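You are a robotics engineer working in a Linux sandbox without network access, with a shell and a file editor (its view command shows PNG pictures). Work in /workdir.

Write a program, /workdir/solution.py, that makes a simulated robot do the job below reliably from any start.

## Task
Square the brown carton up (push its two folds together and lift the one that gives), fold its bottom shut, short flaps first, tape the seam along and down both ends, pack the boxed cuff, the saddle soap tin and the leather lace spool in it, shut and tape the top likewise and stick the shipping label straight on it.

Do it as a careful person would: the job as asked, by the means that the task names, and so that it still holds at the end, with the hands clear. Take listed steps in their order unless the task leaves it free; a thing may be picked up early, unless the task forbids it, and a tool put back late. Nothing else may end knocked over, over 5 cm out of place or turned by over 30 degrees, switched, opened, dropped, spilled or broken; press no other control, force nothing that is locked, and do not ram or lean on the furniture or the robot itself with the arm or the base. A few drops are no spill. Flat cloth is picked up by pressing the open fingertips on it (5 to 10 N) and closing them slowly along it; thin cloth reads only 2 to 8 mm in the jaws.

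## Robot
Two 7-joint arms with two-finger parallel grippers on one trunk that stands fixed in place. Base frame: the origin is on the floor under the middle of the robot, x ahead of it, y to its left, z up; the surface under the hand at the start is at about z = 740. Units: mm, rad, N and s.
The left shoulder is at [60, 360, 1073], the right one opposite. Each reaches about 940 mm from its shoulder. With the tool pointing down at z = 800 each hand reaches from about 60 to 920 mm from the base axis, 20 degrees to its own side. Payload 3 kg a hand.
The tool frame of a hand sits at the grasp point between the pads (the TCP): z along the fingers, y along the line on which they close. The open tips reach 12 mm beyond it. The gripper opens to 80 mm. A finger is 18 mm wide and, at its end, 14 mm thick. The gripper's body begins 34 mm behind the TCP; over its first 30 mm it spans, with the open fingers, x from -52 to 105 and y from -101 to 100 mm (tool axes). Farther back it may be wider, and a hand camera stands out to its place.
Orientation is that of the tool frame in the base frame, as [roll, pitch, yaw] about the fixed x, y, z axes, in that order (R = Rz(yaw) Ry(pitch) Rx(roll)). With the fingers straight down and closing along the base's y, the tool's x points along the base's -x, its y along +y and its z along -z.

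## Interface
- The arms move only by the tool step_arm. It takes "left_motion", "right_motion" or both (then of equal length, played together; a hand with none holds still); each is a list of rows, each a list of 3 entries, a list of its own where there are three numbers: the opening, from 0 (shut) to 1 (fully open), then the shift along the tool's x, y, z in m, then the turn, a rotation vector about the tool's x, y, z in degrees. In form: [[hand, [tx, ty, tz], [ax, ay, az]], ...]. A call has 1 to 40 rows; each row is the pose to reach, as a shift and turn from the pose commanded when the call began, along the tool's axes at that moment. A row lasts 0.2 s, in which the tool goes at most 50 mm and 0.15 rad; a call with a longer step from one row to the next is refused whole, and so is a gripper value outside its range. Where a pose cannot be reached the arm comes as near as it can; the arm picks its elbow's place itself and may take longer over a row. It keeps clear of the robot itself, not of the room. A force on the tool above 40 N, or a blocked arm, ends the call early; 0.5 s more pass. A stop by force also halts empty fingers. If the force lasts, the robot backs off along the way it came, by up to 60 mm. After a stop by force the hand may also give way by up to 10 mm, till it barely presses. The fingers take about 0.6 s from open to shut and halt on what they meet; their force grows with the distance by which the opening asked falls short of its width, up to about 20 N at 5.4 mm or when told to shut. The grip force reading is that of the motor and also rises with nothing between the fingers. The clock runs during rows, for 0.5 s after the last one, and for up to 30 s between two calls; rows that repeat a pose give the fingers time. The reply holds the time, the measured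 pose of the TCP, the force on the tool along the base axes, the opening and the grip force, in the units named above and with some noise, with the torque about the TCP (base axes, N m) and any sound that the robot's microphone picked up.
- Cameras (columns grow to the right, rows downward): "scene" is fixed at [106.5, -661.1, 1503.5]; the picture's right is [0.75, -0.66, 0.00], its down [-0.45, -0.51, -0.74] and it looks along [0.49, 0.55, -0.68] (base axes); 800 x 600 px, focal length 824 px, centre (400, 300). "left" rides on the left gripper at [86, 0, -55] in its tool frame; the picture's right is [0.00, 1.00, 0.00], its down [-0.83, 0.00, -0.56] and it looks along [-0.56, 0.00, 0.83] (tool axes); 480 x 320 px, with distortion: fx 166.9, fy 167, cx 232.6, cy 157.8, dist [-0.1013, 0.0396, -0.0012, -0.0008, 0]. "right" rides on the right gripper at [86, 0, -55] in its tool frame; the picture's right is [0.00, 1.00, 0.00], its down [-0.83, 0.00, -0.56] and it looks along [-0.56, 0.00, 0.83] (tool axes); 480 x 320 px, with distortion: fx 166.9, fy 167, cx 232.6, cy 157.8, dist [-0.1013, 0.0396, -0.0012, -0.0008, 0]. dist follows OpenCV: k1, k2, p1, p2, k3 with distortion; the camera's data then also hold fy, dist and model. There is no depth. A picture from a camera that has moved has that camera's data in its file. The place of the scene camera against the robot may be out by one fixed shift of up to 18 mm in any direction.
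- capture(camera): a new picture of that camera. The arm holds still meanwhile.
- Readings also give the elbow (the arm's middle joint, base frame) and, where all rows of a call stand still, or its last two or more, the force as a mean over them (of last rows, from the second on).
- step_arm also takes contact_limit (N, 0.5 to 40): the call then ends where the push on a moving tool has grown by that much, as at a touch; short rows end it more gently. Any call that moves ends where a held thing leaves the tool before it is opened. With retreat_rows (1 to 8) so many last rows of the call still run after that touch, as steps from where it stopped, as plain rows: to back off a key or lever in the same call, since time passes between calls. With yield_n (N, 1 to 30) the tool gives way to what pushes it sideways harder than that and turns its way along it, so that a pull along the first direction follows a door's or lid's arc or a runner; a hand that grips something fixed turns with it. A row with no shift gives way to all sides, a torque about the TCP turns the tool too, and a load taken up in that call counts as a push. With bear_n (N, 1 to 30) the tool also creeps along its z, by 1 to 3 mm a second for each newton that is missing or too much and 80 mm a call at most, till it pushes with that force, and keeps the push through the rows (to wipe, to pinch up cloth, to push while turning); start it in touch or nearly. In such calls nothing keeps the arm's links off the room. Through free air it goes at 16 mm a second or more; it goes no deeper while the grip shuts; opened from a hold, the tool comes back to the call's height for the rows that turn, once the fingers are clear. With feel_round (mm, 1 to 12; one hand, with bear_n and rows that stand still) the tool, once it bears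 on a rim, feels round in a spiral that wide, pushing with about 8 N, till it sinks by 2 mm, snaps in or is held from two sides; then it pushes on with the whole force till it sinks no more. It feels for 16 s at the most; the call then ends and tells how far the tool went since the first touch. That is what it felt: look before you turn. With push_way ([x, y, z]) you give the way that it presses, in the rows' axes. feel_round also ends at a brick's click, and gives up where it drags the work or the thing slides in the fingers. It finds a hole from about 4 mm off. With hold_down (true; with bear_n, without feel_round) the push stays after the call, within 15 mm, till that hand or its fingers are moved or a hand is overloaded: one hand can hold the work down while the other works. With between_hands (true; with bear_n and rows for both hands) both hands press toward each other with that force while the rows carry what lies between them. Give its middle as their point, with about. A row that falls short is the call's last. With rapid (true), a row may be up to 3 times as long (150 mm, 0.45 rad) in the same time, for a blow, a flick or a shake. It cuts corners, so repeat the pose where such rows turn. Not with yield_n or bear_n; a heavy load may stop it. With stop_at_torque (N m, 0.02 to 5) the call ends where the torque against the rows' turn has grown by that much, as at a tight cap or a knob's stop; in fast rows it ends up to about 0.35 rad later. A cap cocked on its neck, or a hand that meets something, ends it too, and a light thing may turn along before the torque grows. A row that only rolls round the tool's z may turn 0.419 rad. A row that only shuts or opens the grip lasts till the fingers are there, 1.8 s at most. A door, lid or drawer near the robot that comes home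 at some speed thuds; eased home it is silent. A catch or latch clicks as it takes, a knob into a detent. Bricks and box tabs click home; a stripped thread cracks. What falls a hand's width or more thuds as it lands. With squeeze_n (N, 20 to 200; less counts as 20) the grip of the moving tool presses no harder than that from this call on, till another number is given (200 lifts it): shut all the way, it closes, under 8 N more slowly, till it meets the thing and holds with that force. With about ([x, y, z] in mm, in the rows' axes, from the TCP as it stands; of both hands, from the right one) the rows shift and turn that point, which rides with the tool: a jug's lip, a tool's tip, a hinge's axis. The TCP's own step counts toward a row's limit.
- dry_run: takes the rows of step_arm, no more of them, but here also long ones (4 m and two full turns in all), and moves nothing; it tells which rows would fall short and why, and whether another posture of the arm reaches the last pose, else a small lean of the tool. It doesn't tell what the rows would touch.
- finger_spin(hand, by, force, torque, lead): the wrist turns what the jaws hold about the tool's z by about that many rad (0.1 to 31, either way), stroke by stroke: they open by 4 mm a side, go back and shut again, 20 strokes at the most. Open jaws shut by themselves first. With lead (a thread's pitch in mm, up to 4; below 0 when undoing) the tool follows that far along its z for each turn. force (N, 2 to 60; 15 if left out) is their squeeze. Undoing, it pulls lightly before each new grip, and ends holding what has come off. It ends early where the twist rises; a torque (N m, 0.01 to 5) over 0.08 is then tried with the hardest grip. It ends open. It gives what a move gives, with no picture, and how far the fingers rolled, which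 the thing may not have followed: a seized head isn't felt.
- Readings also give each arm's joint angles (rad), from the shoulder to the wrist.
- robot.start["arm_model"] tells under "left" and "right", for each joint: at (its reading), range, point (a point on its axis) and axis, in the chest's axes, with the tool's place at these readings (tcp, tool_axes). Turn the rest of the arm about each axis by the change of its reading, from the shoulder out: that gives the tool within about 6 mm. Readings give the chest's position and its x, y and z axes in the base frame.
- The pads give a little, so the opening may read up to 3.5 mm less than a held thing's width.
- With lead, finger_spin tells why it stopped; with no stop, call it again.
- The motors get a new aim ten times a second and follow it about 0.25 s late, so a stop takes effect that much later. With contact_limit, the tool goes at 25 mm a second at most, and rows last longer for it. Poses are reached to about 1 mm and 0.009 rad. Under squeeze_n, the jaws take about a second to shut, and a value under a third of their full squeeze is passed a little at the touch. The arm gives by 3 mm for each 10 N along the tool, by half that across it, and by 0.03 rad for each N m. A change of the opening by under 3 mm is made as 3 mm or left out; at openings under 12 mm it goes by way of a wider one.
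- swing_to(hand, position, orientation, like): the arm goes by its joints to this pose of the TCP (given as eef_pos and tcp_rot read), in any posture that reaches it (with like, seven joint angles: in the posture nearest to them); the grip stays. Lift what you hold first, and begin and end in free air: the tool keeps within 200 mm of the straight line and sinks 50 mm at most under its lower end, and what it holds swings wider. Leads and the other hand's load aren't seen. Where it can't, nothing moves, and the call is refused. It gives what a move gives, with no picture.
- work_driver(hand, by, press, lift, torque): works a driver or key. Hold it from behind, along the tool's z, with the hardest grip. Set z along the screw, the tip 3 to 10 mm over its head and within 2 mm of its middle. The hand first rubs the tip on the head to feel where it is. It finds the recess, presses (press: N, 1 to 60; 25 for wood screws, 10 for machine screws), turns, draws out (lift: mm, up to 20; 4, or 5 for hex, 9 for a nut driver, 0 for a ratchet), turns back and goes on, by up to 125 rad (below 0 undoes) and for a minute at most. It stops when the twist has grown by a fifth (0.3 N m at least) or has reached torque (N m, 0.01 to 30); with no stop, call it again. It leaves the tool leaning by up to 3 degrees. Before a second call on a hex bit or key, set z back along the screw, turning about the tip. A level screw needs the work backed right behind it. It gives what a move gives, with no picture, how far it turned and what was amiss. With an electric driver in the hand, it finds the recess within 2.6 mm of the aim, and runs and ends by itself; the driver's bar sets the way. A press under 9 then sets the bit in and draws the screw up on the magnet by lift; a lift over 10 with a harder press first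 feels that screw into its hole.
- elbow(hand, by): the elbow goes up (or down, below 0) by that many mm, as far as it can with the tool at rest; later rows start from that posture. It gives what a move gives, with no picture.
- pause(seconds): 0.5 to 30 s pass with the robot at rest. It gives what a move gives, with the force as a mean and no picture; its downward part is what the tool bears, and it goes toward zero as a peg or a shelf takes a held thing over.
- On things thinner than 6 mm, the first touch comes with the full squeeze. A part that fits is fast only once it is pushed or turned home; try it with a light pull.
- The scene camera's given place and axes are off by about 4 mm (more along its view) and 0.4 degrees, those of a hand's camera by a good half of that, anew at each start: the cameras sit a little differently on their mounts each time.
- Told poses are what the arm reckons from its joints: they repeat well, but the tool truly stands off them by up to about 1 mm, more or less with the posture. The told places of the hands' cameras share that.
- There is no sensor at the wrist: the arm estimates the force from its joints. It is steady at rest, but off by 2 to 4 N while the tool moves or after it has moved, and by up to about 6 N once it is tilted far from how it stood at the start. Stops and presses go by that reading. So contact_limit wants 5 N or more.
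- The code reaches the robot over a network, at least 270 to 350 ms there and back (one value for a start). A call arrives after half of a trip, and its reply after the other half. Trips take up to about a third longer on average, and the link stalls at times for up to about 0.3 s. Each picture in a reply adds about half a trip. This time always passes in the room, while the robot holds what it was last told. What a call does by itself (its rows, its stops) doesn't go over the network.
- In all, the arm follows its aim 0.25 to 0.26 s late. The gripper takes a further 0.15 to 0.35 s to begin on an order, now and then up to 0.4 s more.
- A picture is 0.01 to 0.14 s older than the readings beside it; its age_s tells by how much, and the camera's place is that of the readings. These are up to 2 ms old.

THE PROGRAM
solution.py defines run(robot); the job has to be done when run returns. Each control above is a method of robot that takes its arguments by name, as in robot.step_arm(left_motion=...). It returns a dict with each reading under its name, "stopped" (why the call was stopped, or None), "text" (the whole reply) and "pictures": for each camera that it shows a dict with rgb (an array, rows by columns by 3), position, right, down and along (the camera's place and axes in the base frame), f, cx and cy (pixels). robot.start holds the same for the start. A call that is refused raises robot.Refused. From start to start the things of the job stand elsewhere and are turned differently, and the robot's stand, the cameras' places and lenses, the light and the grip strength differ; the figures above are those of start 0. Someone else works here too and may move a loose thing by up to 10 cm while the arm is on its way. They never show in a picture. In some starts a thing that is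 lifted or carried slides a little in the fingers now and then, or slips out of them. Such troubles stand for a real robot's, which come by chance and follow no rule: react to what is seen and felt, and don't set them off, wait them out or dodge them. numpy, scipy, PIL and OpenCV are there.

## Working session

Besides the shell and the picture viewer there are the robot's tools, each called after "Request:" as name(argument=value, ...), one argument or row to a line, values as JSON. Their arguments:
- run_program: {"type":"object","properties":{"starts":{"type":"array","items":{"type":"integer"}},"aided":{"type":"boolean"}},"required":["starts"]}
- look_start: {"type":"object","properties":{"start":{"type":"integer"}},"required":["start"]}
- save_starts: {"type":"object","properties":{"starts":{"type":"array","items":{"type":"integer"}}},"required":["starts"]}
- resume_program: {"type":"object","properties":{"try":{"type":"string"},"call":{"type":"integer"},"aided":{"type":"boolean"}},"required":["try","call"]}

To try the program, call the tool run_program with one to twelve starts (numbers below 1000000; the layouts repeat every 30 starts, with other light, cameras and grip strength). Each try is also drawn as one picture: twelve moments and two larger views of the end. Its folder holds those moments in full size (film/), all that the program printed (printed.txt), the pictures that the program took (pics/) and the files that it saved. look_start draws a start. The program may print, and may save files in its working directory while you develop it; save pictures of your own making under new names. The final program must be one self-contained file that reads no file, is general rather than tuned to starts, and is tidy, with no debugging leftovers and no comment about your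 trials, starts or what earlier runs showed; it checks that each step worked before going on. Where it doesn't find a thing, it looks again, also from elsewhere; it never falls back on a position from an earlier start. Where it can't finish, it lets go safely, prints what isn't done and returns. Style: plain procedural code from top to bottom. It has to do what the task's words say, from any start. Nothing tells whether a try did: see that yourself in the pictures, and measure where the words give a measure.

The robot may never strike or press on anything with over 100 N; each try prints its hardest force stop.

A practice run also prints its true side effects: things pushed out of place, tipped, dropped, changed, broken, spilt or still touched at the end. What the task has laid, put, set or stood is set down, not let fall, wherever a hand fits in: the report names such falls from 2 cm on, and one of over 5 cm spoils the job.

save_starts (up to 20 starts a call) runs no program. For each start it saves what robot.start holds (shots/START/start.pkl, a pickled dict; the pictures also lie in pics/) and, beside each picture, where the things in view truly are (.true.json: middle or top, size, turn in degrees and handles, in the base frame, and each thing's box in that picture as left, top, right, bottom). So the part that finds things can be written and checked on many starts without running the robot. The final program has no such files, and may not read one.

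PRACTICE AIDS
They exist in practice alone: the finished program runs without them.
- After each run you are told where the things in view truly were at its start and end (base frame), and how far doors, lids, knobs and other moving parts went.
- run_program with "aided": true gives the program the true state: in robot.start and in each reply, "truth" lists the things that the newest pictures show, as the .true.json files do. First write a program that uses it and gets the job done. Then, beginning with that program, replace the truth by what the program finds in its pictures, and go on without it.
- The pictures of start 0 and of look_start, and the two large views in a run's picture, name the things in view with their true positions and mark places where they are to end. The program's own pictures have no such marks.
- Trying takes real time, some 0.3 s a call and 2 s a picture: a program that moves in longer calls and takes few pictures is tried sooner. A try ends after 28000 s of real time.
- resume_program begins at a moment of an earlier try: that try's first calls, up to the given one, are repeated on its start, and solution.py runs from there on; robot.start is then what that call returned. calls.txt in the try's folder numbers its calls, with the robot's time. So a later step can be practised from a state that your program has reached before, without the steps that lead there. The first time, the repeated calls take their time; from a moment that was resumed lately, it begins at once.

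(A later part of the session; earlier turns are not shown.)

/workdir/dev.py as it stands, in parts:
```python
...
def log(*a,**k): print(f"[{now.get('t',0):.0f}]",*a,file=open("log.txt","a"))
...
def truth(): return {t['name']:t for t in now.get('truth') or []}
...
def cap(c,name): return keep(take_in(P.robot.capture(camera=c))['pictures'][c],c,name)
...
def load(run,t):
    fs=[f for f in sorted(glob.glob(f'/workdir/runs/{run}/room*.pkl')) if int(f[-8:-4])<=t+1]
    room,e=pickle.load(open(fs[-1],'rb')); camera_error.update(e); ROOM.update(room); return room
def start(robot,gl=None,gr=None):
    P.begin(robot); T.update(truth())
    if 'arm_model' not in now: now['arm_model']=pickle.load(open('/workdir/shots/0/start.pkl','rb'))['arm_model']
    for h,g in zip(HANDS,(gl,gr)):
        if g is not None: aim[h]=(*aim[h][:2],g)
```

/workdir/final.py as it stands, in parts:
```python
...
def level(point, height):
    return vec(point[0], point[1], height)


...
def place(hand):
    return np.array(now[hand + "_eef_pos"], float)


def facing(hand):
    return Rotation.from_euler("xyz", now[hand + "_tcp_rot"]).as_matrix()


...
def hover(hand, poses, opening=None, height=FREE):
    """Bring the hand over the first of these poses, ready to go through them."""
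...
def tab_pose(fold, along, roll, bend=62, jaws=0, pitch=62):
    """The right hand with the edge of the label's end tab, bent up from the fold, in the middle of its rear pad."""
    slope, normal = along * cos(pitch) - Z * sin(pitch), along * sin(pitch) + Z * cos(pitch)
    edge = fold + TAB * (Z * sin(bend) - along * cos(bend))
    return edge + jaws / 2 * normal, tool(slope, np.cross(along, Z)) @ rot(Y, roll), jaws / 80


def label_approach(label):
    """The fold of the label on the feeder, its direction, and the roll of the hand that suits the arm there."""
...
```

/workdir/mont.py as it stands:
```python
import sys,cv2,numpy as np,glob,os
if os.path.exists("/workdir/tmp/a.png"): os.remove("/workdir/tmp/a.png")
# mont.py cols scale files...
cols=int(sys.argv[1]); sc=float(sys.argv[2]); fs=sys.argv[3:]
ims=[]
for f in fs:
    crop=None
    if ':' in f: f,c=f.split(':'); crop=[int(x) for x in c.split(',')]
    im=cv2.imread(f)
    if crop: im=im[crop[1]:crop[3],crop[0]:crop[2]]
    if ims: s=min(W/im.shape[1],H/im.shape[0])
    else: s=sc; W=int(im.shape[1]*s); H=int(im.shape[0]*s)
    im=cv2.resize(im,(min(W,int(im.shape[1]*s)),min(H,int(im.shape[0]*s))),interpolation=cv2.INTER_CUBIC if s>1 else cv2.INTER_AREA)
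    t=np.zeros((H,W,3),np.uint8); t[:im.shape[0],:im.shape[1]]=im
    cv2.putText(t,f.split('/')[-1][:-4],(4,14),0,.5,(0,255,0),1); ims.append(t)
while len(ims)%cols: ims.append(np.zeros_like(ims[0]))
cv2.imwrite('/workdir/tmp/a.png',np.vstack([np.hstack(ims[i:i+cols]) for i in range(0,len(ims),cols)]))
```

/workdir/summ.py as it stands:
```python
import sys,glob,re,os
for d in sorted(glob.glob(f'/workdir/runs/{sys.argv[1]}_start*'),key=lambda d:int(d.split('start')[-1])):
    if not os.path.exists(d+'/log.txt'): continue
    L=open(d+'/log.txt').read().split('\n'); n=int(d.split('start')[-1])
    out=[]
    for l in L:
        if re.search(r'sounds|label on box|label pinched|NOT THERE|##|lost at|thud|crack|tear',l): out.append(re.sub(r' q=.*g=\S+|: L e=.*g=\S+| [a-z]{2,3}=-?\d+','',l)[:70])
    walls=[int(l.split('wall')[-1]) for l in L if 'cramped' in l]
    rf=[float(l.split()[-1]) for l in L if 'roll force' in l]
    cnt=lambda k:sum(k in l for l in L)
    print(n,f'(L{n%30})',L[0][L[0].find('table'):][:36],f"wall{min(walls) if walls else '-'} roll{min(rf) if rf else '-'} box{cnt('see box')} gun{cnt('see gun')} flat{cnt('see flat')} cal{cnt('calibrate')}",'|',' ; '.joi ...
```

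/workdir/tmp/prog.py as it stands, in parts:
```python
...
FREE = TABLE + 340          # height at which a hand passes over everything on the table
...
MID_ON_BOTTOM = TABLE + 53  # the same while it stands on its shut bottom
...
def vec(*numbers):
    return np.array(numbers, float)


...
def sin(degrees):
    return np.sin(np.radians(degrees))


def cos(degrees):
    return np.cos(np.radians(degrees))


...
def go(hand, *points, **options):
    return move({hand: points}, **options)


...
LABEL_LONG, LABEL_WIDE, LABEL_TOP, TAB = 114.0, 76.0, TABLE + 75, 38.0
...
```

Request:
run_program(
  starts=[240,243,222,244,245,246,247,248],
  aided=true,
)

```text
start 240: the program ran to its end; ended at 1419 s after 628 calls; force stops 0; side effects: none; picture: runs/109_start240/film.png
truly, at the start (base frame, mm): brown carton middle [567.0, 35.0, 742.0], turned -95.0 degrees; boxed cuff middle [450.0, 259.0, 758.0], turned 8.0 degrees; brown carton inside top [523.0, 39.0, 818.0], turned -95.0 degrees; saddle soap tin middle [625.0, 366.0, 753.0], turned -76.0 degrees; leather lace spool middle [577.0, 274.0, 758.0], turned -180.0 degrees; shipping label middle [578.0, -450.0, 815.0], turned -109.0 degrees; brown carton back top flap middle [642.0, -122.0, 751.0], turned to 0.0 degrees (shut 90.0, open 0.0); brown carton back wall middle [553.0, -114.0, 751.0], turned to 178.0 degrees (shut 90.0, open 0.0); carton leaflet middle [846.0, -62.0, 873.0], turned -95.0 degrees; brown carton back bottom flap middle [465.0, -106.0, 751.0], turned to 0.0 degrees (shut 90.0, open 0.0); brown carton front top flap middle [656.0, 27.0, 742.0], turned to 0.0 degrees (shut 90.0, open 0.0); brown carton left top flap middle [655.0, 57.0, 748.0], turned to 0.0 degrees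 (shut 90.0, open 0.0); brown carton left wall middle [570.0, 65.0, 748.0], turned to 2.0 degrees (shut 90.0, open 0.0); brown carton front bottom flap middle [479.0, 43.0, 742.0], turned to 0.0 degrees (shut 90.0, open 0.0); label feeder middle [603.0, -458.0, 777.0], turned -109.0 degrees; brown carton left bottom flap middle [485.0, 73.0, 748.0], turned to 0.0 degrees (shut 90.0, open 0.0)
truly, at the end (base frame, mm): brown carton middle [496.0, 1.0, 792.0], turned 180.0 degrees; shipping label middle [493.0, 42.0, 845.0], turned -90.0 degrees; red tape gun middle [441.0, -387.0, 769.0], turned 92.0 degrees; brown carton back top flap middle [490.0, 116.0, 843.0], turned to 90.3 degrees (shut 90.0, open 0.0); label feeder middle [603.0, -458.0, 777.0], turned -109.0 degrees; brown carton back wall middle [490.0, 154.0, 792.0], turned to 92.5 degrees (shut 90.0, open 0.0); brown carton right top flap middle [424.0, 79.0, 836.0], turned to 94.3 degrees (shut 90.0, open 0.0); brown carton right wall middle [386.0, 78.0, 792.0], turned to 87.5 degrees (shut 90.0, open 0.0); brown carton left top flap middle [561.0, 76.0, 839.0], turned to 90.0 degrees (shut 90.0, open 0.0); brown carton front top flap middle [496.0, 39.0, 843.0], turned to 90.3 degrees (shut 90.0, open 0.0)
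truly, parts that move: brown carton back top flap turns from 90 (shut) to 0 (open) degrees: 0 at the start, -67.2 to 90.4 on the way, 90.3 at the end; brown carton back wall turns from 90 (shut) to 0 (open) degrees: 178 at the start, 45 to 178 on the way, 92.5 at the end; brown carton back bottom flap turns from 90 (shut) to 0 (open) degrees: 0 at the start, -0.4 to 90.4 on the way, 90 at the end; brown carton front top flap turns from 90 (shut) to 0 (open) degrees: 0 at the start, -66.4 to 90.4 on the way, 90.3 at the end; brown carton left top flap turns from 90 (shut) to 0 (open) degrees: 0 at the start, -0.1 to 148.3 on the way, 90 at the end; brown carton left wall turns from 90 (shut) to 0 (open) degrees: 2 at the start, 2 to 135 on the way, 87.5 at the end; brown carton front bottom flap turns from 90 (shut) to 0 (open) degrees: 0 at the start, 0 to 90.4 on the way, 90 at the end; brown carton left bottom flap turns from 90 (shut) to 0 (open) degrees: 0 at the start, 0 to 151.8 on the way, 89.7 at the end
[860] !! ['set_down_inside:1443', 'pack_one:1494'] stopped in row 7 (left hand): the held thing left the tool; the commanded pose is now the  []
[997] !! ['rise:253', 'find_box:705'] None ['d as far as the arm can: row 4 (row 4: the arm is stretched; short by 24.0 mm and 0.0 rad)']
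The carton is packed, taped and labelled.

start 243: the program ran to its end; ended at 1621 s after 719 calls; force stops 0; side effects: none; picture: runs/109_start243/film.png
truly, at the start (base frame, mm): brown carton middle [501.0, 174.0, 742.0], turned -88.0 degrees; boxed cuff middle [368.0, 520.0, 758.0], turned -25.0 degrees; brown carton inside top [456.0, 173.0, 818.0], turned -88.0 degrees; saddle soap tin middle [376.0, 388.0, 753.0], turned 1.0 degrees; leather lace spool middle [565.0, 373.0, 758.0], turned -115.0 degrees; shipping label middle [572.0, -289.0, 815.0], turned -110.0 degrees; brown carton back wall middle [505.0, 24.0, 751.0], turned to 178.0 degrees (shut 90.0, open 0.0); brown carton back top flap middle [593.0, 27.0, 751.0], turned to 0.0 degrees (shut 90.0, open 0.0); brown carton back bottom flap middle [416.0, 22.0, 751.0], turned to 0.0 degrees (shut 90.0, open 0.0); carton leaflet middle [794.0, 74.0, 873.0], turned -90.0 degrees; brown carton front top flap middle [589.0, 176.0, 742.0], turned to 0.0 degrees (shut 90.0, open 0.0); brown carton left wall middle [500.0, 204.0, 748.0], turned to 2.0 degrees (shut 90.0, open 0.0); brown carton left top flap middle [585.0, 206.0, 748.0], turned to 0.0 degrees (shut 90.0, open 0.0); brown carton front bottom flap middle [412.0, 172.0, 742.0], turned to 0.0 degrees (shut 90.0, open 0.0); label feeder middle [597.0, -298.0, 777.0], turned -110.0 degrees; brown carton left bottom flap middle [415.0, 202.0, 748.0], turned to 0.0 degrees (shut 90.0, open 0.0)
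truly, at the end (base frame, mm): brown carton middle [495.0, 94.0, 792.0], turned -180.0 degrees; shipping label middle [495.0, 139.0, 845.0], turned -89.0 degrees; brown carton back top flap middle [489.0, 210.0, 843.0], turned to 90.2 degrees (shut 90.0, open 0.0); brown carton right top flap middle [423.0, 173.0, 837.0], turned to 92.7 degrees (shut 90.0, open 0.0); red tape gun middle [367.0, -323.0, 769.0], turned 96.0 degrees; brown carton back wall middle [489.0, 248.0, 792.0], turned to 92.4 degrees (shut 90.0, open 0.0); brown carton front top flap middle [495.0, 133.0, 843.0], turned to 90.3 degrees (shut 90.0, open 0.0); brown carton left top flap middle [561.0, 170.0, 839.0], turned to 90.0 degrees (shut 90.0, open 0.0); brown carton right wall middle [385.0, 171.0, 792.0], turned to 87.6 degrees (shut 90.0, open 0.0); label feeder middle [597.0, -298.0, 777.0], turned -110.0 degrees; brown carton left wall middle [599.0, 171.0, 792.0], turned to 87.6 degrees (shut 90.0, open 0.0)
truly, parts that move: brown carton back wall turns from 90 (shut) to 0 (open) degrees: 178 at the start, 45 to 178 on the way, 92.4 at the end; brown carton back top flap turns from 90 (shut) to 0 (open) degrees: 0 at the start, -67.5 to 90.4 on the way, 90.2 at the end; brown carton back bottom flap turns from 90 (shut) to 0 (open) degrees: 0 at the start, 0 to 90.3 on the way, 90 at the end; brown carton front top flap turns from 90 (shut) to 0 (open) degrees: 0 at the start, -65.6 to 90.4 on the way, 90.3 at the end; brown carton left wall turns from 90 (shut) to 0 (open) degrees: 2 at the start, 2 to 135 on the way, 87.6 at the end; brown carton left top flap turns from 90 (shut) to 0 (open) degrees: 0 at the start, -0.2 to 148 on the way, 90 at the end; brown carton front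 bottom flap turns from 90 (shut) to 0 (open) degrees: 0 at the start, 0 to 90.4 on the way, 90 at the end; brown carton left bottom flap turns from 90 (shut) to 0 (open) degrees: 0 at the start, 0 to 153.6 on the way, 90.1 at the end
[112] !! ['set_aside:894', 'clear_the_bench:909'] stopped in row 12 (left hand): the held thing left the tool; the commanded pose is now the []
[934] !! ['set_down_inside:1443', 'pack_one:1494'] stopped in row 13 (left hand): the held thing left the tool; the commanded pose is now the []
The carton is packed, taped and labelled.

start 222: the program ran to its end; ended at 1569 s after 678 calls; force stops 0; side effects: none; picture: runs/109_start222/film.png
truly, at the start (base frame, mm): brown carton middle [381.0, 202.0, 742.0], turned -97.0 degrees; boxed cuff middle [598.0, 256.0, 758.0], turned -72.0 degrees; brown carton inside top [337.0, 207.0, 818.0], turned -97.0 degrees; saddle soap tin middle [469.0, 357.0, 753.0], turned -92.0 degrees; leather lace spool middle [321.0, 435.0, 758.0], turned 46.0 degrees; shipping label middle [454.0, -284.0, 815.0], turned -88.0 degrees; carton leaflet middle [761.0, 79.0, 873.0], turned -89.0 degrees; brown carton left wall middle [385.0, 232.0, 748.0], turned to 2.0 degrees (shut 90.0, open 0.0); brown carton left bottom flap middle [300.0, 241.0, 748.0], turned to 0.0 degrees (shut 90.0, open 0.0); brown carton left top flap middle [469.0, 222.0, 748.0], turned to 0.0 degrees (shut 90.0, open 0.0); brown carton front bottom flap middle [293.0, 212.0, 742.0], turned to 0.0 degrees (shut 90.0, open 0.0); brown carton front top flap middle [469.0, 191.0, 742.0], turned to 0.0 degrees (shut 90.0, open 0.0); brown carton back top flap middle [452.0, 43.0, 751.0], turned to 0.0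 degrees (shut 90.0, open 0.0); brown carton back wall middle [364.0, 53.0, 751.0], turned to 178.0 degrees (shut 90.0, open 0.0); label feeder middle [480.0, -283.0, 777.0], turned -88.0 degrees; brown carton back bottom flap middle [276.0, 63.0, 751.0], turned to 0.0 degrees (shut 90.0, open 0.0)
truly, at the end (base frame, mm): brown carton middle [464.0, 87.0, 792.0], turned 180.0 degrees; shipping label middle [447.0, 149.0, 845.0], turned -63.0 degrees; brown carton back top flap middle [458.0, 202.0, 843.0], turned to 90.3 degrees (shut 90.0, open 0.0); brown carton right top flap middle [392.0, 165.0, 836.0], turned to 94.7 degrees (shut 90.0, open 0.0); brown carton back wall middle [458.0, 240.0, 792.0], turned to 92.5 degrees (shut 90.0, open 0.0); label feeder middle [480.0, -283.0, 777.0], turned -88.0 degrees; red tape gun middle [316.0, -326.0, 769.0], turned 93.0 degrees; brown carton left top flap middle [529.0, 162.0, 839.0], turned to 90.7 degrees (shut 90.0, open 0.0); brown carton front top flap middle [464.0, 125.0, 843.0], turned to 90.3 degrees (shut 90.0, open 0.0); brown carton right wall middle [354.0, 164.0, 792.0], turned to 87.5 degrees (shut 90.0, open 0.0); brown carton left wall middle [567.0, 163.0, 792.0], turned to 87.5 degrees (shut 90.0, open 0.0)
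truly, parts that move: brown carton left wall turns from 90 (shut) to 0 (open) degrees: 2 at the start, 2 to 135 on the way, 87.5 at the end; brown carton left bottom flap turns from 90 (shut) to 0 (open) degrees: 0 at the start, 0 to 154 on the way, 90.1 at the end; brown carton left top flap turns from 90 (shut) to 0 (open) degrees: 0 at the start, 0 to 149.4 on the way, 90.7 at the end; brown carton front bottom flap turns from 90 (shut) to 0 (open) degrees: 0 at the start, 0 to 90.4 on the way, 90 at the end; brown carton front top flap turns from 90 (shut) to 0 (open) degrees: 0 at the start, -66.6 to 90.4 on the way, 90.3 at the end; brown carton back top flap turns from 90 (shut) to 0 (open) degrees: 0 at the start, -68.1 to 90.4 on the way, 90.3 at the end; brown carton back wall turns from 90 (shut) to 0 (open) degrees: 178 at the start, 45 to 178 on the way, 92.5 at the end; brown carton back bottom flap turns from 90 (shut) to 0 (open) degrees: 0 at the start, -0.3 to 90.4 on the way, 90 at the end
[932] !! ['set_down_inside:1443', 'pack_one:1494'] stopped in row 4 (left hand): the held thing left the tool; the commanded pose is now the  []
The carton is packed, taped and labelled.

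start 244: the program ran to its end; ended at 1447 s after 637 calls; force stops 0; side effects: none; picture: runs/109_start244/film.png
truly, at the start (base frame, mm): brown carton middle [453.0, 67.0, 742.0], turned -108.0 degrees; boxed cuff middle [320.0, 280.0, 758.0], turned -142.0 degrees; brown carton inside top [411.0, 80.0, 818.0], turned -108.0 degrees; saddle soap tin middle [496.0, 387.0, 753.0], turned -130.0 degrees; leather lace spool middle [520.0, 281.0, 758.0], turned -138.0 degrees; shipping label middle [513.0, -381.0, 815.0], turned -102.0 degrees; brown carton back top flap middle [492.0, -103.0, 751.0], turned to 0.0 degrees (shut 90.0, open 0.0); brown carton back wall middle [407.0, -76.0, 751.0], turned to 178.0 degrees (shut 90.0, open 0.0); brown carton front top flap middle [538.0, 39.0, 742.0], turned to 0.0 degrees (shut 90.0, open 0.0); brown carton left top flap middle [543.0, 69.0, 748.0], turned to 0.0 degrees (shut 90.0, open 0.0); brown carton back bottom flap middle [323.0, -49.0, 751.0], turned to 0.0 degrees (shut 90.0, open 0.0); brown carton left wall middle [462.0, 95.0, 748.0], turned to 2.0 degrees (shut 90.0, open 0.0); carton leaflet middle [739.0, -22.0, 873.0], turned -103.0 degrees; brown carton front bottom flap middle [368.0, 94.0, 742.0], turned to 0.0 degrees (shut 90.0, open 0.0); brown carton left bottom flap middle [381.0, 121.0, 748.0], turned to 0.0 degrees (shut 90.0, open 0.0); card bundle middle [740.0, 425.0, 761.0], turned -90.0 degrees
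truly, at the end (base frame, mm): brown carton middle [465.0, -8.0, 792.0], turned 180.0 degrees; shipping label middle [463.0, 35.0, 845.0], turned -90.0 degrees; red tape gun middle [341.0, -366.0, 769.0], turned 73.0 degrees; label feeder middle [538.0, -386.0, 777.0], turned -102.0 degrees; brown carton back top flap middle [459.0, 108.0, 843.0], turned to 90.2 degrees (shut 90.0, open 0.0); brown carton back wall middle [460.0, 146.0, 792.0], turned to 92.5 degrees (shut 90.0, open 0.0); brown carton right top flap middle [394.0, 71.0, 837.0], turned to 92.6 degrees (shut 90.0, open 0.0); brown carton left top flap middle [531.0, 67.0, 838.0], turned to 91.0 degrees (shut 90.0, open 0.0); brown carton front top flap middle [465.0, 31.0, 843.0], turned to 90.3 degrees (shut 90.0, open 0.0); brown carton right wall middle [355.0, 70.0, 792.0], turned to 87.5 degrees (shut 90.0, open 0.0)
truly, parts that move: brown carton back top flap turns from 90 (shut) to 0 (open) degrees: 0 at the start, -67 to 90.4 on the way, 90.2 at the end; brown carton back wall turns from 90 (shut) to 0 (open) degrees: 178 at the start, 45 to 178 on the way, 92.5 at the end; brown carton front top flap turns from 90 (shut) to 0 (open) degrees: 0 at the start, -67.3 to 90.4 on the way, 90.3 at the end; brown carton left top flap turns from 90 (shut) to 0 (open) degrees: 0 at the start, -1.7 to 150.2 on the way, 91 at the end; brown carton back bottom flap turns from 90 (shut) to 0 (open) degrees: 0 at the start, -0.2 to 90.4 on the way, 90 at the end; brown carton left wall turns from 90 (shut) to 0 (open) degrees: 2 at the start, 2 to 135 on the way, 87.5 at the end; brown carton front bottom flap turns from 90 (shut) to 0 (open) degrees: 0 at the start, 0 to 90.4 on the way, 90 at the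 end; brown carton left bottom flap turns from 90 (shut) to 0 (open) degrees: 0 at the start, 0 to 153.6 on the way, 90.1 at the end
The carton is packed, taped and labelled.

start 245: the program ran to its end; ended at 1484 s after 660 calls; force stops 0; side effects: none; picture: runs/109_start245/film.png
truly, at the start (base frame, mm): boxed cuff middle [396.0, 384.0, 758.0], turned -131.0 degrees; brown carton inside top [467.0, 28.0, 818.0], turned 23.0 degrees; saddle soap tin middle [579.0, 485.0, 753.0], turned -127.0 degrees; leather lace spool middle [552.0, 375.0, 758.0], turned -158.0 degrees; shipping label middle [642.0, -320.0, 815.0], turned -124.0 degrees; brown carton back bottom flap middle [623.0, 46.0, 751.0], turned to 0.0 degrees (shut 90.0, open 0.0); carton leaflet middle [835.0, 19.0, 873.0], turned -106.0 degrees; brown carton front bottom flap middle [485.0, -13.0, 742.0], turned to 0.0 degrees (shut 90.0, open 0.0); brown carton back wall middle [587.0, 128.0, 751.0], turned to 178.0 degrees (shut 90.0, open 0.0); brown carton left bottom flap middle [456.0, -21.0, 748.0], turned to 0.0 degrees (shut 90.0, open 0.0); brown carton left wall middle [422.0, 57.0, 748.0], turned to 2.0 degrees (shut 90.0, open 0.0); brown carton back top flap middle [552.0, 210.0, 751.0], turned to 0.0 degrees (shut 90.0, open 0.0); label feeder middle [664.0, -334.0, 777.0], turned -124.0 degrees; brown carton front top flap middle [415.0, 150.0, 742.0], turned to 0.0 degrees (shut 90.0, open 0.0); brown carton left top flap middle [389.0, 135.0, 748.0], turned to 0.0 degrees (shut 90.0, open 0.0); red tape gun middle [466.0, -352.0, 769.0], turned 83.0 degrees
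truly, at the end (base frame, mm): brown carton middle [495.0, 45.0, 792.0], turned 179.0 degrees; shipping label middle [493.0, 89.0, 845.0], turned -90.0 degrees; red tape gun middle [457.0, -354.0, 769.0], turned 83.0 degrees; brown carton back top flap middle [490.0, 161.0, 843.0], turned to 90.2 degrees (shut 90.0, open 0.0); brown carton right top flap middle [424.0, 124.0, 838.0], turned to 91.7 degrees (shut 90.0, open 0.0); brown carton back wall middle [490.0, 199.0, 792.0], turned to 92.5 degrees (shut 90.0, open 0.0); brown carton right wall middle [385.0, 123.0, 792.0], turned to 87.5 degrees (shut 90.0, open 0.0); brown carton left top flap middle [561.0, 120.0, 838.0], turned to 91.8 degrees (shut 90.0, open 0.0); brown carton front top flap middle [495.0, 84.0, 843.0], turned to 90.3 degrees (shut 90.0, open 0.0); label feeder middle [664.0, -334.0, 777.0], turned -124.0 degrees; brown carton left wall middle [599.0, 121.0, 792.0], turned to 87.5 degrees (shut 90.0, open 0.0)
truly, parts that move: brown carton back bottom flap turns from 90 (shut) to 0 (open) degrees: 0 at the start, 0 to 90.4 on the way, 90 at the end; brown carton front bottom flap turns from 90 (shut) to 0 (open) degrees: 0 at the start, 0 to 90.4 on the way, 90 at the end; brown carton back wall turns from 90 (shut) to 0 (open) degrees: 178 at the start, 45 to 178 on the way, 92.5 at the end; brown carton left bottom flap turns from 90 (shut) to 0 (open) degrees: 0 at the start, 0 to 153.5 on the way, 90 at the end; brown carton left wall turns from 90 (shut) to 0 (open) degrees: 2 at the start, 2 to 135 on the way, 87.5 at the end; brown carton back top flap turns from 90 (shut) to 0 (open) degrees: 0 at the start, -67.5 to 90.4 on the way, 90.2 at the end; brown carton front top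 flap turns from 90 (shut) to 0 (open) degrees: 0 at the start, -66.9 to 90.4 on the way, 90.3 at the end; brown carton left top flap turns from 90 (shut) to 0 (open) degrees: 0 at the start, -1.1 to 151.6 on the way, 91.8 at the end
The carton is packed, taped and labelled.

start 246: the program ran to its end; ended at 1403 s after 606 calls; force stops 0; side effects: none; picture: runs/109_start246/film.png
truly, at the start (base frame, mm): brown carton middle [400.0, -5.0, 742.0], turned -90.0 degrees; boxed cuff middle [530.0, 195.0, 758.0], turned -54.0 degrees; brown carton inside top [355.0, -5.0, 818.0], turned -90.0 degrees; saddle soap tin middle [503.0, 327.0, 753.0], turned 15.0 degrees; leather lace spool middle [398.0, 284.0, 758.0], turned -162.0 degrees; shipping label middle [510.0, -465.0, 815.0], turned -90.0 degrees; carton leaflet middle [769.0, -115.0, 873.0], turned -90.0 degrees; brown carton back top flap middle [489.0, -155.0, 751.0], turned to 0.0 degrees (shut 90.0, open 0.0); brown carton front top flap middle [489.0, -5.0, 742.0], turned to 0.0 degrees (shut 90.0, open 0.0); brown carton left top flap middle [485.0, 25.0, 748.0], turned to 0.0 degrees (shut 90.0, open 0.0); brown carton back wall middle [400.0, -155.0, 751.0], turned to 178.0 degrees (shut 90.0, open 0.0); brown carton left wall middle [400.0, 25.0, 748.0], turned to 2.0 degrees (shut 90.0, open 0.0); card bundle middle [740.0, 325.0, 761.0], turned -90.0 degrees; brown carton left bottom flap middle [315.0, 25.0, 748.0], turned to 0.0 degrees (shut 90.0, open 0.0); label feeder middle [536.0, -465.0, 777.0], turned -90.0 degrees; brown carton front bottom flap middle [311.0, -5.0, 742.0], turned to 0.0 degrees (shut 90.0, open 0.0)
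truly, at the end (base frame, mm): brown carton middle [473.0, -4.0, 792.0], turned -180.0 degrees; shipping label middle [473.0, 39.0, 845.0], turned -90.0 degrees; red tape gun middle [336.0, -478.0, 769.0], turned 87.0 degrees; label feeder middle [536.0, -465.0, 777.0], turned -90.0 degrees; brown carton back top flap middle [467.0, 111.0, 843.0], turned to 90.2 degrees (shut 90.0, open 0.0); brown carton back wall middle [467.0, 150.0, 792.0], turned to 92.5 degrees (shut 90.0, open 0.0); brown carton right top flap middle [401.0, 74.0, 837.0], turned to 92.6 degrees (shut 90.0, open 0.0); brown carton left top flap middle [539.0, 72.0, 839.0], turned to 90.0 degrees (shut 90.0, open 0.0); brown carton right wall middle [363.0, 73.0, 792.0], turned to 87.5 degrees (shut 90.0, open 0.0); brown carton front top flap middle [473.0, 34.0, 843.0], turned to 90.3 degrees (shut 90.0, open 0.0)
truly, parts that move: brown carton back top flap turns from 90 (shut) to 0 (open) degrees: 0 at the start, -67.2 to 90.4 on the way, 90.2 at the end; brown carton front top flap turns from 90 (shut) to 0 (open) degrees: 0 at the start, -67 to 90.4 on the way, 90.3 at the end; brown carton left top flap turns from 90 (shut) to 0 (open) degrees: 0 at the start, -1.8 to 147.6 on the way, 90 at the end; brown carton back wall turns from 90 (shut) to 0 (open) degrees: 178 at the start, 45 to 178 on the way, 92.5 at the end; brown carton left wall turns from 90 (shut) to 0 (open) degrees: 2 at the start, 2 to 135 on the way, 87.5 at the end; brown carton left bottom flap turns from 90 (shut) to 0 (open) degrees: 0 at the start, 0 to 154.1 on the way, 90.4 at the end; brown carton front bottom flap turns from 90 (shut) to 0 (open) degrees: 0 at the start, 0 to 90.4 on the way, 90 at the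 end; brown carton back bottom flap turns from 90 (shut) to 0 (open) degrees: 0 at the start, 0 to 90.4 on the way, 90 at the end
The carton is packed, taped and labelled.

start 247: the program ran to its end; ended at 1445 s after 627 calls; force stops 0; side effects: none; picture: runs/109_start247/film.png
truly, at the start (base frame, mm): brown carton middle [450.0, 145.0, 742.0], turned -90.0 degrees; boxed cuff middle [310.0, 336.0, 758.0], turned -47.0 degrees; brown carton inside top [405.0, 145.0, 818.0], turned -90.0 degrees; saddle soap tin middle [585.0, 331.0, 753.0], turned -147.0 degrees; leather lace spool middle [318.0, 441.0, 758.0], turned -18.0 degrees; shipping label middle [560.0, -315.0, 815.0], turned -90.0 degrees; carton leaflet middle [819.0, 35.0, 873.0], turned -90.0 degrees; brown carton back top flap middle [539.0, -5.0, 751.0], turned to 0.0 degrees (shut 90.0, open 0.0); brown carton front top flap middle [539.0, 145.0, 742.0], turned to 0.0 degrees (shut 90.0, open 0.0); brown carton back wall middle [450.0, -5.0, 751.0], turned to 178.0 degrees (shut 90.0, open 0.0); brown carton left top flap middle [535.0, 175.0, 748.0], turned to 0.0 degrees (shut 90.0, open 0.0); brown carton left wall middle [450.0, 175.0, 748.0], turned to 2.0 degrees (shut 90.0, open 0.0); brown carton back bottom flap middle [361.0, -5.0, 751.0], turned to 0.0 degrees (shut 90.0, open 0.0); brown carton left bottom flap middle [365.0, 175.0, 748.0], turned to 0.0 degrees (shut 90.0, open 0.0); brown carton front bottom flap middle [361.0, 145.0, 742.0], turned to 0.0 degrees (shut 90.0, open 0.0); label feeder middle [586.0, -315.0, 777.0], turned -90.0 degrees
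truly, at the end (base frame, mm): brown carton middle [497.0, 34.0, 792.0], turned 180.0 degrees; shipping label middle [498.0, 77.0, 845.0], turned -90.0 degrees; red tape gun middle [392.0, -329.0, 769.0], turned 89.0 degrees; brown carton back top flap middle [491.0, 149.0, 843.0], turned to 90.2 degrees (shut 90.0, open 0.0); brown carton back wall middle [491.0, 187.0, 792.0], turned to 92.4 degrees (shut 90.0, open 0.0); brown carton right top flap middle [425.0, 112.0, 838.0], turned to 91.1 degrees (shut 90.0, open 0.0); label feeder middle [586.0, -315.0, 777.0], turned -90.0 degrees; brown carton right wall middle [387.0, 111.0, 792.0], turned to 87.6 degrees (shut 90.0, open 0.0); brown carton left top flap middle [563.0, 109.0, 838.0], turned to 91.3 degrees (shut 90.0, open 0.0); brown carton front top flap middle [497.0, 72.0, 843.0], turned to 90.3 degrees (shut 90.0, open 0.0)
truly, parts that move: brown carton back top flap turns from 90 (shut) to 0 (open) degrees: 0 at the start, -67.3 to 90.4 on the way, 90.2 at the end; brown carton front top flap turns from 90 (shut) to 0 (open) degrees: 0 at the start, -66.7 to 90.4 on the way, 90.3 at the end; brown carton back wall turns from 90 (shut) to 0 (open) degrees: 178 at the start, 45 to 178 on the way, 92.4 at the end; brown carton left top flap turns from 90 (shut) to 0 (open) degrees: 0 at the start, -1.5 to 150.7 on the way, 91.3 at the end; brown carton left wall turns from 90 (shut) to 0 (open) degrees: 2 at the start, 2 to 135 on the way, 87.6 at the end; brown carton back bottom flap turns from 90 (shut) to 0 (open) degrees: 0 at the start, -0.2 to 90.4 on the way, 90 at the end; brown carton left bottom flap turns from 90 (shut) to 0 (open) degrees: 0 at the start, 0 to 152.7 on the way, 89.7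 at the end; brown carton front bottom flap turns from 90 (shut) to 0 (open) degrees: 0 at the start, 0 to 90.4 on the way, 90 at the end
The carton is packed, taped and labelled.

start 248: the program ran to its end; ended at 1405 s after 608 calls; force stops 0; side effects: none; picture: runs/109_start248/film.png
truly, at the start (base frame, mm): brown carton middle [447.0, -18.0, 742.0], turned -62.0 degrees; boxed cuff middle [341.0, 300.0, 758.0], turned -2.0 degrees; brown carton inside top [407.0, -39.0, 818.0], turned -62.0 degrees; saddle soap tin middle [650.0, 80.0, 753.0], turned -26.0 degrees; leather lace spool middle [461.0, 231.0, 758.0], turned 23.0 degrees; shipping label middle [572.0, -375.0, 815.0], turned -64.0 degrees; brown carton back wall middle [518.0, -150.0, 751.0], turned to 178.0 degrees (shut 90.0, open 0.0); brown carton back bottom flap middle [440.0, -192.0, 751.0], turned to 0.0 degrees (shut 90.0, open 0.0); label feeder middle [595.0, -363.0, 777.0], turned -64.0 degrees; brown carton back top flap middle [596.0, -108.0, 751.0], turned to 0.0 degrees (shut 90.0, open 0.0); brown carton left top flap middle [507.0, 49.0, 748.0], turned to 0.0 degrees (shut 90.0, open 0.0); red tape gun middle [379.0, -452.0, 769.0], turned 92.0 degrees; brown carton front bottom flap middle [368.0, -60.0, 742.0], turned to 0.0 degrees (shut 90.0, open 0.0); brown carton front top flap middle [525.0, 24.0, 742.0], turned to 0.0 degrees (shut 90.0, open 0.0); card bundle middle [790.0, 375.0, 761.0], turned -90.0 degrees; brown carton left bottom flap middle [357.0, -32.0, 748.0], turned to 0.0 degrees (shut 90.0, open 0.0)
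truly, at the end (base frame, mm): brown carton middle [499.0, -4.0, 792.0], turned -179.0 degrees; shipping label middle [498.0, 39.0, 845.0], turned -90.0 degrees; red tape gun middle [379.0, -449.0, 769.0], turned 91.0 degrees; label feeder middle [595.0, -363.0, 777.0], turned -64.0 degrees; brown carton back top flap middle [492.0, 111.0, 843.0], turned to 90.2 degrees (shut 90.0, open 0.0); brown carton back wall middle [491.0, 150.0, 792.0], turned to 92.5 degrees (shut 90.0, open 0.0); brown carton right top flap middle [426.0, 74.0, 839.0], turned to 90.9 degrees (shut 90.0, open 0.0); brown carton right wall middle [388.0, 72.0, 792.0], turned to 87.5 degrees (shut 90.0, open 0.0); brown carton left top flap middle [564.0, 72.0, 837.0], turned to 93.0 degrees (shut 90.0, open 0.0); brown carton front top flap middle [499.0, 34.0, 843.0], turned to 90.3 degrees (shut 90.0, open 0.0)
truly, parts that move: brown carton back wall turns from 90 (shut) to 0 (open) degrees: 178 at the start, 45 to 178 on the way, 92.5 at the end; brown carton back bottom flap turns from 90 (shut) to 0 (open) degrees: 0 at the start, -0.1 to 90.4 on the way, 90 at the end; brown carton back top flap turns from 90 (shut) to 0 (open) degrees: 0 at the start, -66.7 to 90.4 on the way, 90.2 at the end; brown carton left top flap turns from 90 (shut) to 0 (open) degrees: 0 at the start, -1.4 to 153.4 on the way, 93 at the end; brown carton front bottom flap turns from 90 (shut) to 0 (open) degrees: 0 at the start, 0 to 90.4 on the way, 90 at the end; brown carton front top flap turns from 90 (shut) to 0 (open) degrees: 0 at the start, -66.9 to 90.4 on the way, 90.3 at the end; brown carton left bottom flap turns from 90 (shut) to 0 (open) degrees: 0 at the start, 0 to 151.6 on the way, 89.7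 at the end; brown carton left wall turns from 90 (shut) to 0 (open) degrees: 2 at the start, 2 to 135 on the way, 87.5 at the end
[979] !! ['rise:253', 'find_box:705'] None ['d as far as the arm can: row 4 (row 4: the arm is stretched; short by 24.0 mm and 0.0 rad)']
The carton is packed, taped and labelled.
```

```bash
cd /workdir; grep -v cramped runs/109_start222/log.txt | tail -22 | cut -c1-200; python summ.py 109 | cut -c1-330; ls runs/109_start222/v*png | tail -8
```

```text
[1427] see box [460. 163.] -0.5 err [1.9 0.2] bbf=90 btf=90 bw=92 ftf=90 lbf=90 ltf=91 lw=88 rtf=95
[1431] seam [0.6 0.6 0.6 0.7 0.7 0.7 0.7 0.8 0.8 0.8 0.8 0.8 0.8 0.8 0.7 0.7 0.6 0.5
 0.4]
[1431] sounds missing set() bare 0
[1444] see label [ 454. -284.] 1.3 err [-0.1  0.3] -0.7 
[1463] label pinched roll 35 gap 0.3 q=[ 0.49  0.04 -0.07  2.75 -1.4   0.76  0.24]: L e=[1, -1, 0] F=[2, -1, -1] g=79.9 R e=[0, 0, -1] F=[3, 4, -2] g=0.3 snap
[1470] peeled gap 0.3: L e=[1, -1, -1] F=[3, -2, -3] g=79.9 R e=[1, 0, -1] F=[3, 4, -5] g=0.3 
[1484] laid: L e=[1, -1, 0] F=[3, -2, -1] g=79.9 R e=[-1, 0, 0] F=[5, 2, -2] g=0.3 
[1489] held: L e=[1, -1, 0] F=[3, -1, -1] g=79.9 R e=[0, 2, 3] F=[1, 3, 3] g=55.9 
[1491] free: L e=[1, -1, 0] F=[2, 0, -1] g=79.9 R e=[1, 1, 2] F=[4, 2, 2] g=79.9 
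[1502] press: L e=[1, -1, 0] F=[4, -1, -1] g=79.9 R e=[0, 1, 4] F=[0, -2, 7] g=31.1 
[1506] press: L e=[1, -1, 0] F=[3, -2, -1] g=79.9 R e=[0, 1, 4] F=[0, -2, 7] g=31.1 
[1511] press: L e=[1, -1, 0] F=[4, -2, -1] g=79.9 R e=[0, 1, 4] F=[1, -1, 8] g=32.4 
[1515] press: L e=[1, -1, 0] F=[2, -1, -1] g=79.9 R e=[0, 1, 4] F=[1, -2, 9] g=32.4 
[1526] box 0 [0.74]
[1526] see box [462. 164.] -0.4 err [2.  0.8] -0.1 bbf=90 btf=90 bw=92 fbf=90 ftf=90 lbf=90 ltf=91 lw=88 rtf=95 rw=88
[1526] label on box [-12.  20.] 27.2 0.74
[1532] see gun [ 375. -163.] 83.2 err [-2.4  1.8] 0.2 
[1538] roll force 9.6
[1548] see gun [ 331. -354.] 88.3 err [-1.7  1.1] -0.7 
[1554] roll force 12.5
[1561] see gun [ 333. -362.] 93.5 err [-3.   1.6] 0.5 
222 (L12) table 218 710 leaflet [660.  90. 740 wall207 roll8.1 box25 gun13 flat4 cal2 | [681] sounds missing set() bare 0 ; [1037] see leather lace spool [354. 632.] 0.0 err [ 1.3 -0. ] NOT THER ; [1431] sounds missing set() bare 0 ; [1463] label pinched roll 35 gap 0.3 snap ; [1526] label on box [-12.  20.] 27.2 0.74
240 (L0) table 312 558 leaflet [744. -62. 740 wall463 roll5.8 box25 gun10 flat4 cal2 | [185] see flat [490.  70.] -89.9 err [-2.3 -7.8] 0.1 ##  ; [619] sounds missing set() bare 0 ; [1298] sounds missing set() bare 0 ; [1329] label pinched roll 25 gap 0.4  ; [1391] label on box [ 3. -0.] 0.2 0.69
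243 (L3) table 260 718 leaflet [690.  98. 740 wall- roll7.2 box28 gun13 flat4 cal2 | [672] sounds missing set() bare 0 ; [1487] sounds missing set() bare 0 ; [1518] label pinched roll 15 gap 0.2  ; [1581] label on box [3. 1.] 0.5 0.75
244 (L4) table 220 610 leaflet [641. -10. 740 wall367 roll9.3 box24 gun11 flat4 cal2 | [107] see saddle soap tin [430. 422.] 0.0 err [ 3.  -3.6] NOT THERE ; [669] sounds missing set() bare 0 ; [1327] sounds missing set() bare 0 ; [1358] label pinched roll 35 gap 0.4  ; [1418] label on box [ 1. -0.] 0.1 0.85
245 (L5) table 316 670 leaflet [740.  50. 740 wall406 roll6.9 box24 gun10 flat6 cal2 | [161] see leather lace spool [556. 438.] 0.0 err [-0.7 -0.1] NOT THERE ; [726] sounds missing set() bare 0 ; [1368] sounds missing set() bare 0 ; [1398] label pinched roll 15 gap 0.4  ; [1460] label on box [5. 1.] -0.6 0.63
246 (L6) table 212 518 leaflet [ 664. -102.   wall233 roll8.5 box25 gun10 flat4 cal2 | [631] sounds missing set() bare 0 ; [1276] sounds missing set() bare 0 ; [1309] label pinched roll -35 gap 0.3  ; [1372] label on box [ 4. -1.] -0.1 0.82
247 (L7) table 268 658 leaflet [720.  38. 740 wall365 roll9.6 box26 gun10 flat4 cal2 | [636] sounds missing set() bare 0 ; [852] see boxed cuff [357. 538.] -1.4 err [-0.1  0.2] -0.4 NOT THERE ; [1324] sounds missing set() bare 0 ; [1354] label pinched roll 25 gap 0.3  ; [1416] label on box [ 7. -1.] 0.7 0.79
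248 (L8) table 264 564 leaflet [728. -56. 740 wall446 roll8.8 box24 gun10 flat4 cal2 | [638] sounds missing set() bare 0 ; [1284] sounds missing set() bare 0 ; [1318] label pinched roll -25 gap 0.2  ; [1380] label on box [7. 0.] -0.8 0.75
runs/109_start222/v81_find_box.png
runs/109_start222/v82_find_box.png
runs/109_start222/v83_bare_seam.png
runs/109_start222/v84_find_label.png
runs/109_start222/v85_find_box.png
runs/109_start222/v86_find_gun.png
runs/109_start222/v87_find_gun.png
runs/109_start222/v88_find_gun.png
```

```bash
cd /workdir; for s in 240 243 222 244 246 247; do echo == $s; grep -E "droop true|roll 1 \(8|roll 1 \(65|roll 1 \(160" runs/109_start$s/log.txt | sed 's/roll 1 //; s/ R e=\[[^]]*\]//; s/ g=[0-9.]*//' | cut -c1-80 | paste - - - - ; done
```

```text
== 240
[499] droop true 0.1 x 54.1 ff 23.6	[523] (8, 8, 108) give 3.4: F=[3, 2, 6] rip	[527] (65, np.float64(7.889353892495819), 110) give 3.9: F=[6, 2, 7] rip, rip	[551] (160, np.float64(7.889353892495819), 45) give 0.6: F=[3, 1, 5] rip, rip ri
[1173] droop true 0.4 x 54.1 ff 23.5	[1199] (8, 8, 108) give 1.6: F=[3, 1, 5] rip	[1203] (65, np.float64(6.089353892495865), 110) give 3.4: F=[7, 2, 6] rip, rip	[1227] (160, np.float64(6.089353892495865), 45) give 0.6: F=[6, 2, 4] rip rip ri
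== 243
[548] droop true 0.0 x 58.8 ff 27.9	[572] (8, 8, 108) give 1.3: F=[2, 2, -8] 	[577] (65, np.float64(5.78935389249591), 110) give 1.9: F=[2, 2, -4] rip, rip	[601] (160, np.float64(5.78935389249591), 45) give 2.6: F=[3, 2, 0] rip, rip rip
[1360] droop true 0.5 x 57.7 ff 27.6	[1386] (8, 8, 108) give -0.6: F=[3, 1, -6] 	[1391] (65, np.float64(3.8893538924958193), 110) give 2.7: F=[5, 2, 0] rip, rip	[1415] (160, np.float64(3.8893538924958193), 45) give 2.4: F=[2, 1, -1] rip, rip
== 222
[550] droop true 18.0 x 51.6 ff 19.9	[579] (8, 8, 108) give 3.6: F=[5, -1, 1] rip	[583] (65, np.float64(8.0), 110) give 4.2: F=[5, -3, 2] rip, rip	[587] droop true 0.8 x 53.4 ff 20.0
[611] (160, np.float64(8.0), 45) give -0.2: F=[5, -1, -3] rip, rip rip, rip, rip	[1288] droop true 18.5 x 51.8 ff 20.2	[1321] (8, 8, 108) give 2.4: F=[6, -1, -1] rip	[1325] (65, np.float64(6.889353892495819), 110) give 4.5: F=[9, 0, 3] rip, rip
[1329] droop true 0.2 x 53.7 ff 19.9	[1354] (160, np.float64(6.889353892495819), 45) give -0.3: F=[5, 0, -3] rip rip,		
== 244
[550] droop true 0.6 x 53.5 ff 45.3	[574] (8, 8, 108) give 4.2: F=[0, 1, 7] rip	[578] (65, np.float64(8.0), 110) give 3.6: F=[2, 2, 7] rip, rip	[602] (160, np.float64(8.0), 45) give 2.2: F=[0, 1, 6] rip rip, rip, rip, rip
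[1201] droop true -0.2 x 53.1 ff 45.5	[1226] (8, 8, 108) give 2.8: F=[-1, 0, 5] rip	[1230] (65, np.float64(7.289353892495797), 110) give 3.0: F=[2, 0, 7] rip, rip	[1254] (160, np.float64(7.289353892495797), 45) give 1.9: F=[-2, -1, 6] rip, rip
== 246
[510] droop true 0.2 x 55.5 ff 35.7	[534] (8, 8, 108) give 1.9: F=[-3, 1, 5] rip	[538] (65, np.float64(6.389353892495819), 110) give 3.6: F=[1, 1, 6] rip, rip	[562] (160, np.float64(6.389353892495819), 45) give 3.3: F=[-2, 2, 7] rip, rip r
[1150] droop true 0.1 x 56.4 ff 35.7	[1175] (8, 8, 108) give 1.6: F=[-2, 1, 2] 	[1180] (65, np.float64(6.089353892495865), 110) give 2.9: F=[1, 2, 5] rip, rip	[1204] (160, np.float64(6.089353892495865), 45) give 1.9: F=[-2, 0, 5] rip, rip 
== 247
[515] droop true 1.8 x 55.3 ff 34.1	[539] (8, 8, 108) give 2.3: F=[1, 0, 4] rip	[543] (65, np.float64(6.78935389249591), 110) give 3.1: F=[3, 0, 4] rip, rip	[567] (160, np.float64(6.78935389249591), 45) give 2.4: F=[1, 1, 3] rip rip, rip
[1196] droop true 0.2 x 54.2 ff 35.2	[1222] (8, 8, 108) give 2.7: F=[2, -2, 4] rip	[1226] (65, np.float64(7.189353892495774), 110) give 3.1: F=[4, 0, 6] rip, rip	[1251] (160, np.float64(7.189353892495774), 45) give 1.3: F=[2, -2, 5] rip, rip 
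```

```bash
cd /workdir; grep -h "label on box" runs/10[0-9]_start*/log.txt | awk '{print $(NF-1)}' | sort -n | tr '\n' ' '; echo; grep "label on box\|label pinched" runs/*start222/log.txt | cut -c1-100; ls runs/109_start222/film; grep -n "14[5-9][0-9]\.[0-9]* s\|t=14[5-9]" runs/109_start222/calls.txt | head -3; tail -75 runs/109_start222/calls.txt | head -32 | cut -c1-150; python mont.py 2 1.5 runs/109_start222/v84_find_label.png runs/109_start222/v85_find_box.png
```

```text
-1.3 -1.3 -1.2 -1.1 -1.1 -1.1 -0.8 -0.8 -0.6 -0.6 -0.5 -0.5 -0.3 -0.2 -0.2 -0.2 -0.1 0.0 0.1 0.1 0.1 0.1 0.2 0.2 0.2 0.2 0.2 0.3 0.3 0.4 0.4 0.5 0.7 0.8 27.2 
runs/106_start222/log.txt:[1823] label pinched roll 35 gap 0.3 q=[ 0.48  0.04 -0.07  2.75 -1.39  0.7
runs/106_start222/log.txt:[1885] label on box [ 6. -0.] 0.4 0.73
runs/109_start222/log.txt:[1463] label pinched roll 35 gap 0.3 q=[ 0.49  0.04 -0.07  2.75 -1.4   0.7
runs/109_start222/log.txt:[1526] label on box [-12.  20.] 27.2 0.74
00_0s.png
01_50s.png
02_86s.png
03_142s.png
04_221s.png
05_358s.png
06_514s.png
07_718s.png
08_899s.png
09_1115s.png
10_1305s.png
11_1569s.png
625:625 1451.3 s step_arm
626:626 1453.4 s step_arm
627:627 1455.1 s step_arm
604 1416.3 s swing_to
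605 1418.7 s step_arm
606 1420.0 s step_arm
607 1420.4 s capture
608 1422.3 s step_arm
609 1424.6 s swing_to
610 1426.6 s step_arm
611 1427.0 s capture
612 1428.6 s step_arm
613 1429.7 s swing_to
614 1431.0 s step_arm
615 1431.4 s capture
616 1432.7 s step_arm
617 1435.4 s swing_to
618 1437.7 s step_arm
619 1440.3 s swing_to
620 1442.1 s step_arm
621 1444.0 s step_arm
622 1444.4 s capture
623 1446.7 s step_arm
624 1449.4 s swing_to
625 1451.3 s step_arm
626 1453.4 s step_arm
627 1455.1 s step_arm
628 1460.0 s step_arm
629 1462.7 s step_arm
630 1469.5 s step_arm
631 1470.8 s step_arm
632 1474.2 s swing_to
633 1476.7 s step_arm
634 1483.7 s step_arm
635 1488.8 s step_arm
```

View /workdir/tmp/a.png

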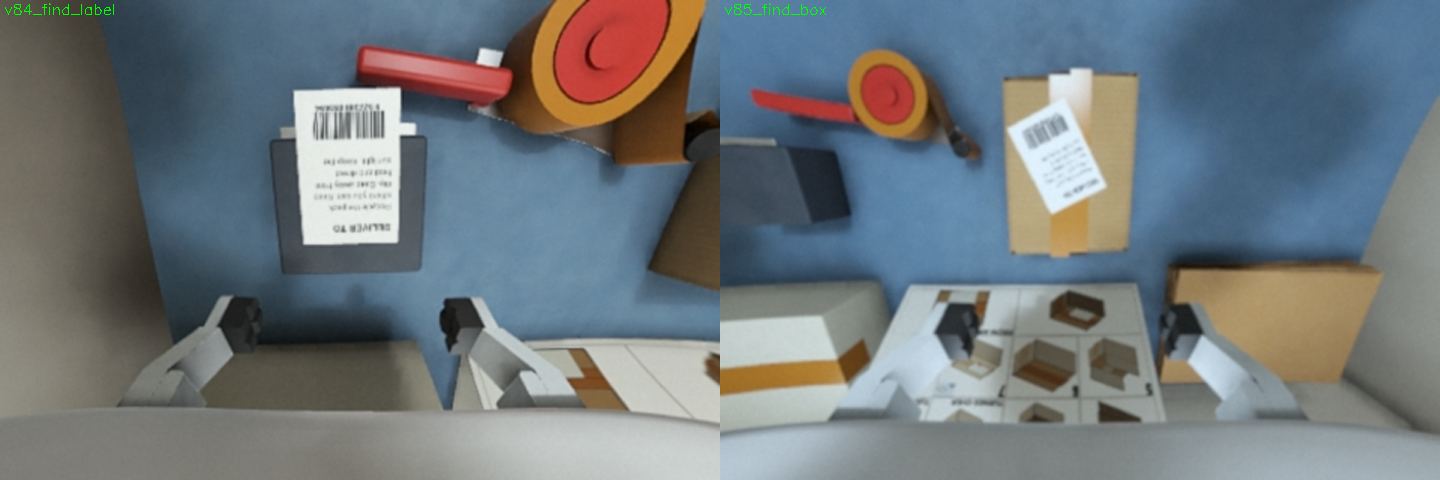

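```bash
cd /workdir; cat > solution.py <<'E'
import sys; sys.path.insert(0,'/workdir')
import dev; from dev import *
def lab(tag):
    cap('scene',tag); t=truth().get('shipping label'); cap('right',tag+'_r')
    if t: log(tag,{k:t[k] for k in t if k not in('box',)},'in hand',((vec(*t['centre'])-place('right'))@facing('right')).round(1))
def run(robot):
    start(robot,1,0); room=load('109_start222',1460)
    lab('pinched')
    fold,along,roll=label_approach(room['label']); roll=35
    p=place('right')
    for i,q in enumerate((p + 8 * Z, p - 8 * along + 28 * Z, p - 25 * along + 70 * Z, p - 30 * along + 130 * Z)):
        go('right',q,step=5); lab(f'peel{i}')
    centre,along=room['box']
    middle = level(centre - 34 * np.cross(Z, along), MID_ON_BOTTOM + 52)
    fold = middle - (LABEL_LONG / 2 - TAB) * along
    def laying(angle, lift=0):
        swung = (LABEL_LONG - TAB) * (Z * sin(angle) + along * (1 - cos(angle)))
        return tab_pose(fold + swung + lift * Z, along, roll)
    hover("right", [laying(68, 60), laying(68), laying(0)], height=FREE - 40); lab('hover')
    go("right", laying(68, 20), step=15, rest=3); lab('low')
    go("right", *[laying(angle, -2) for angle in range(63, -1, -9)], step=5, rest=4); lab('laid')
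E
```

```text
(no output)
```

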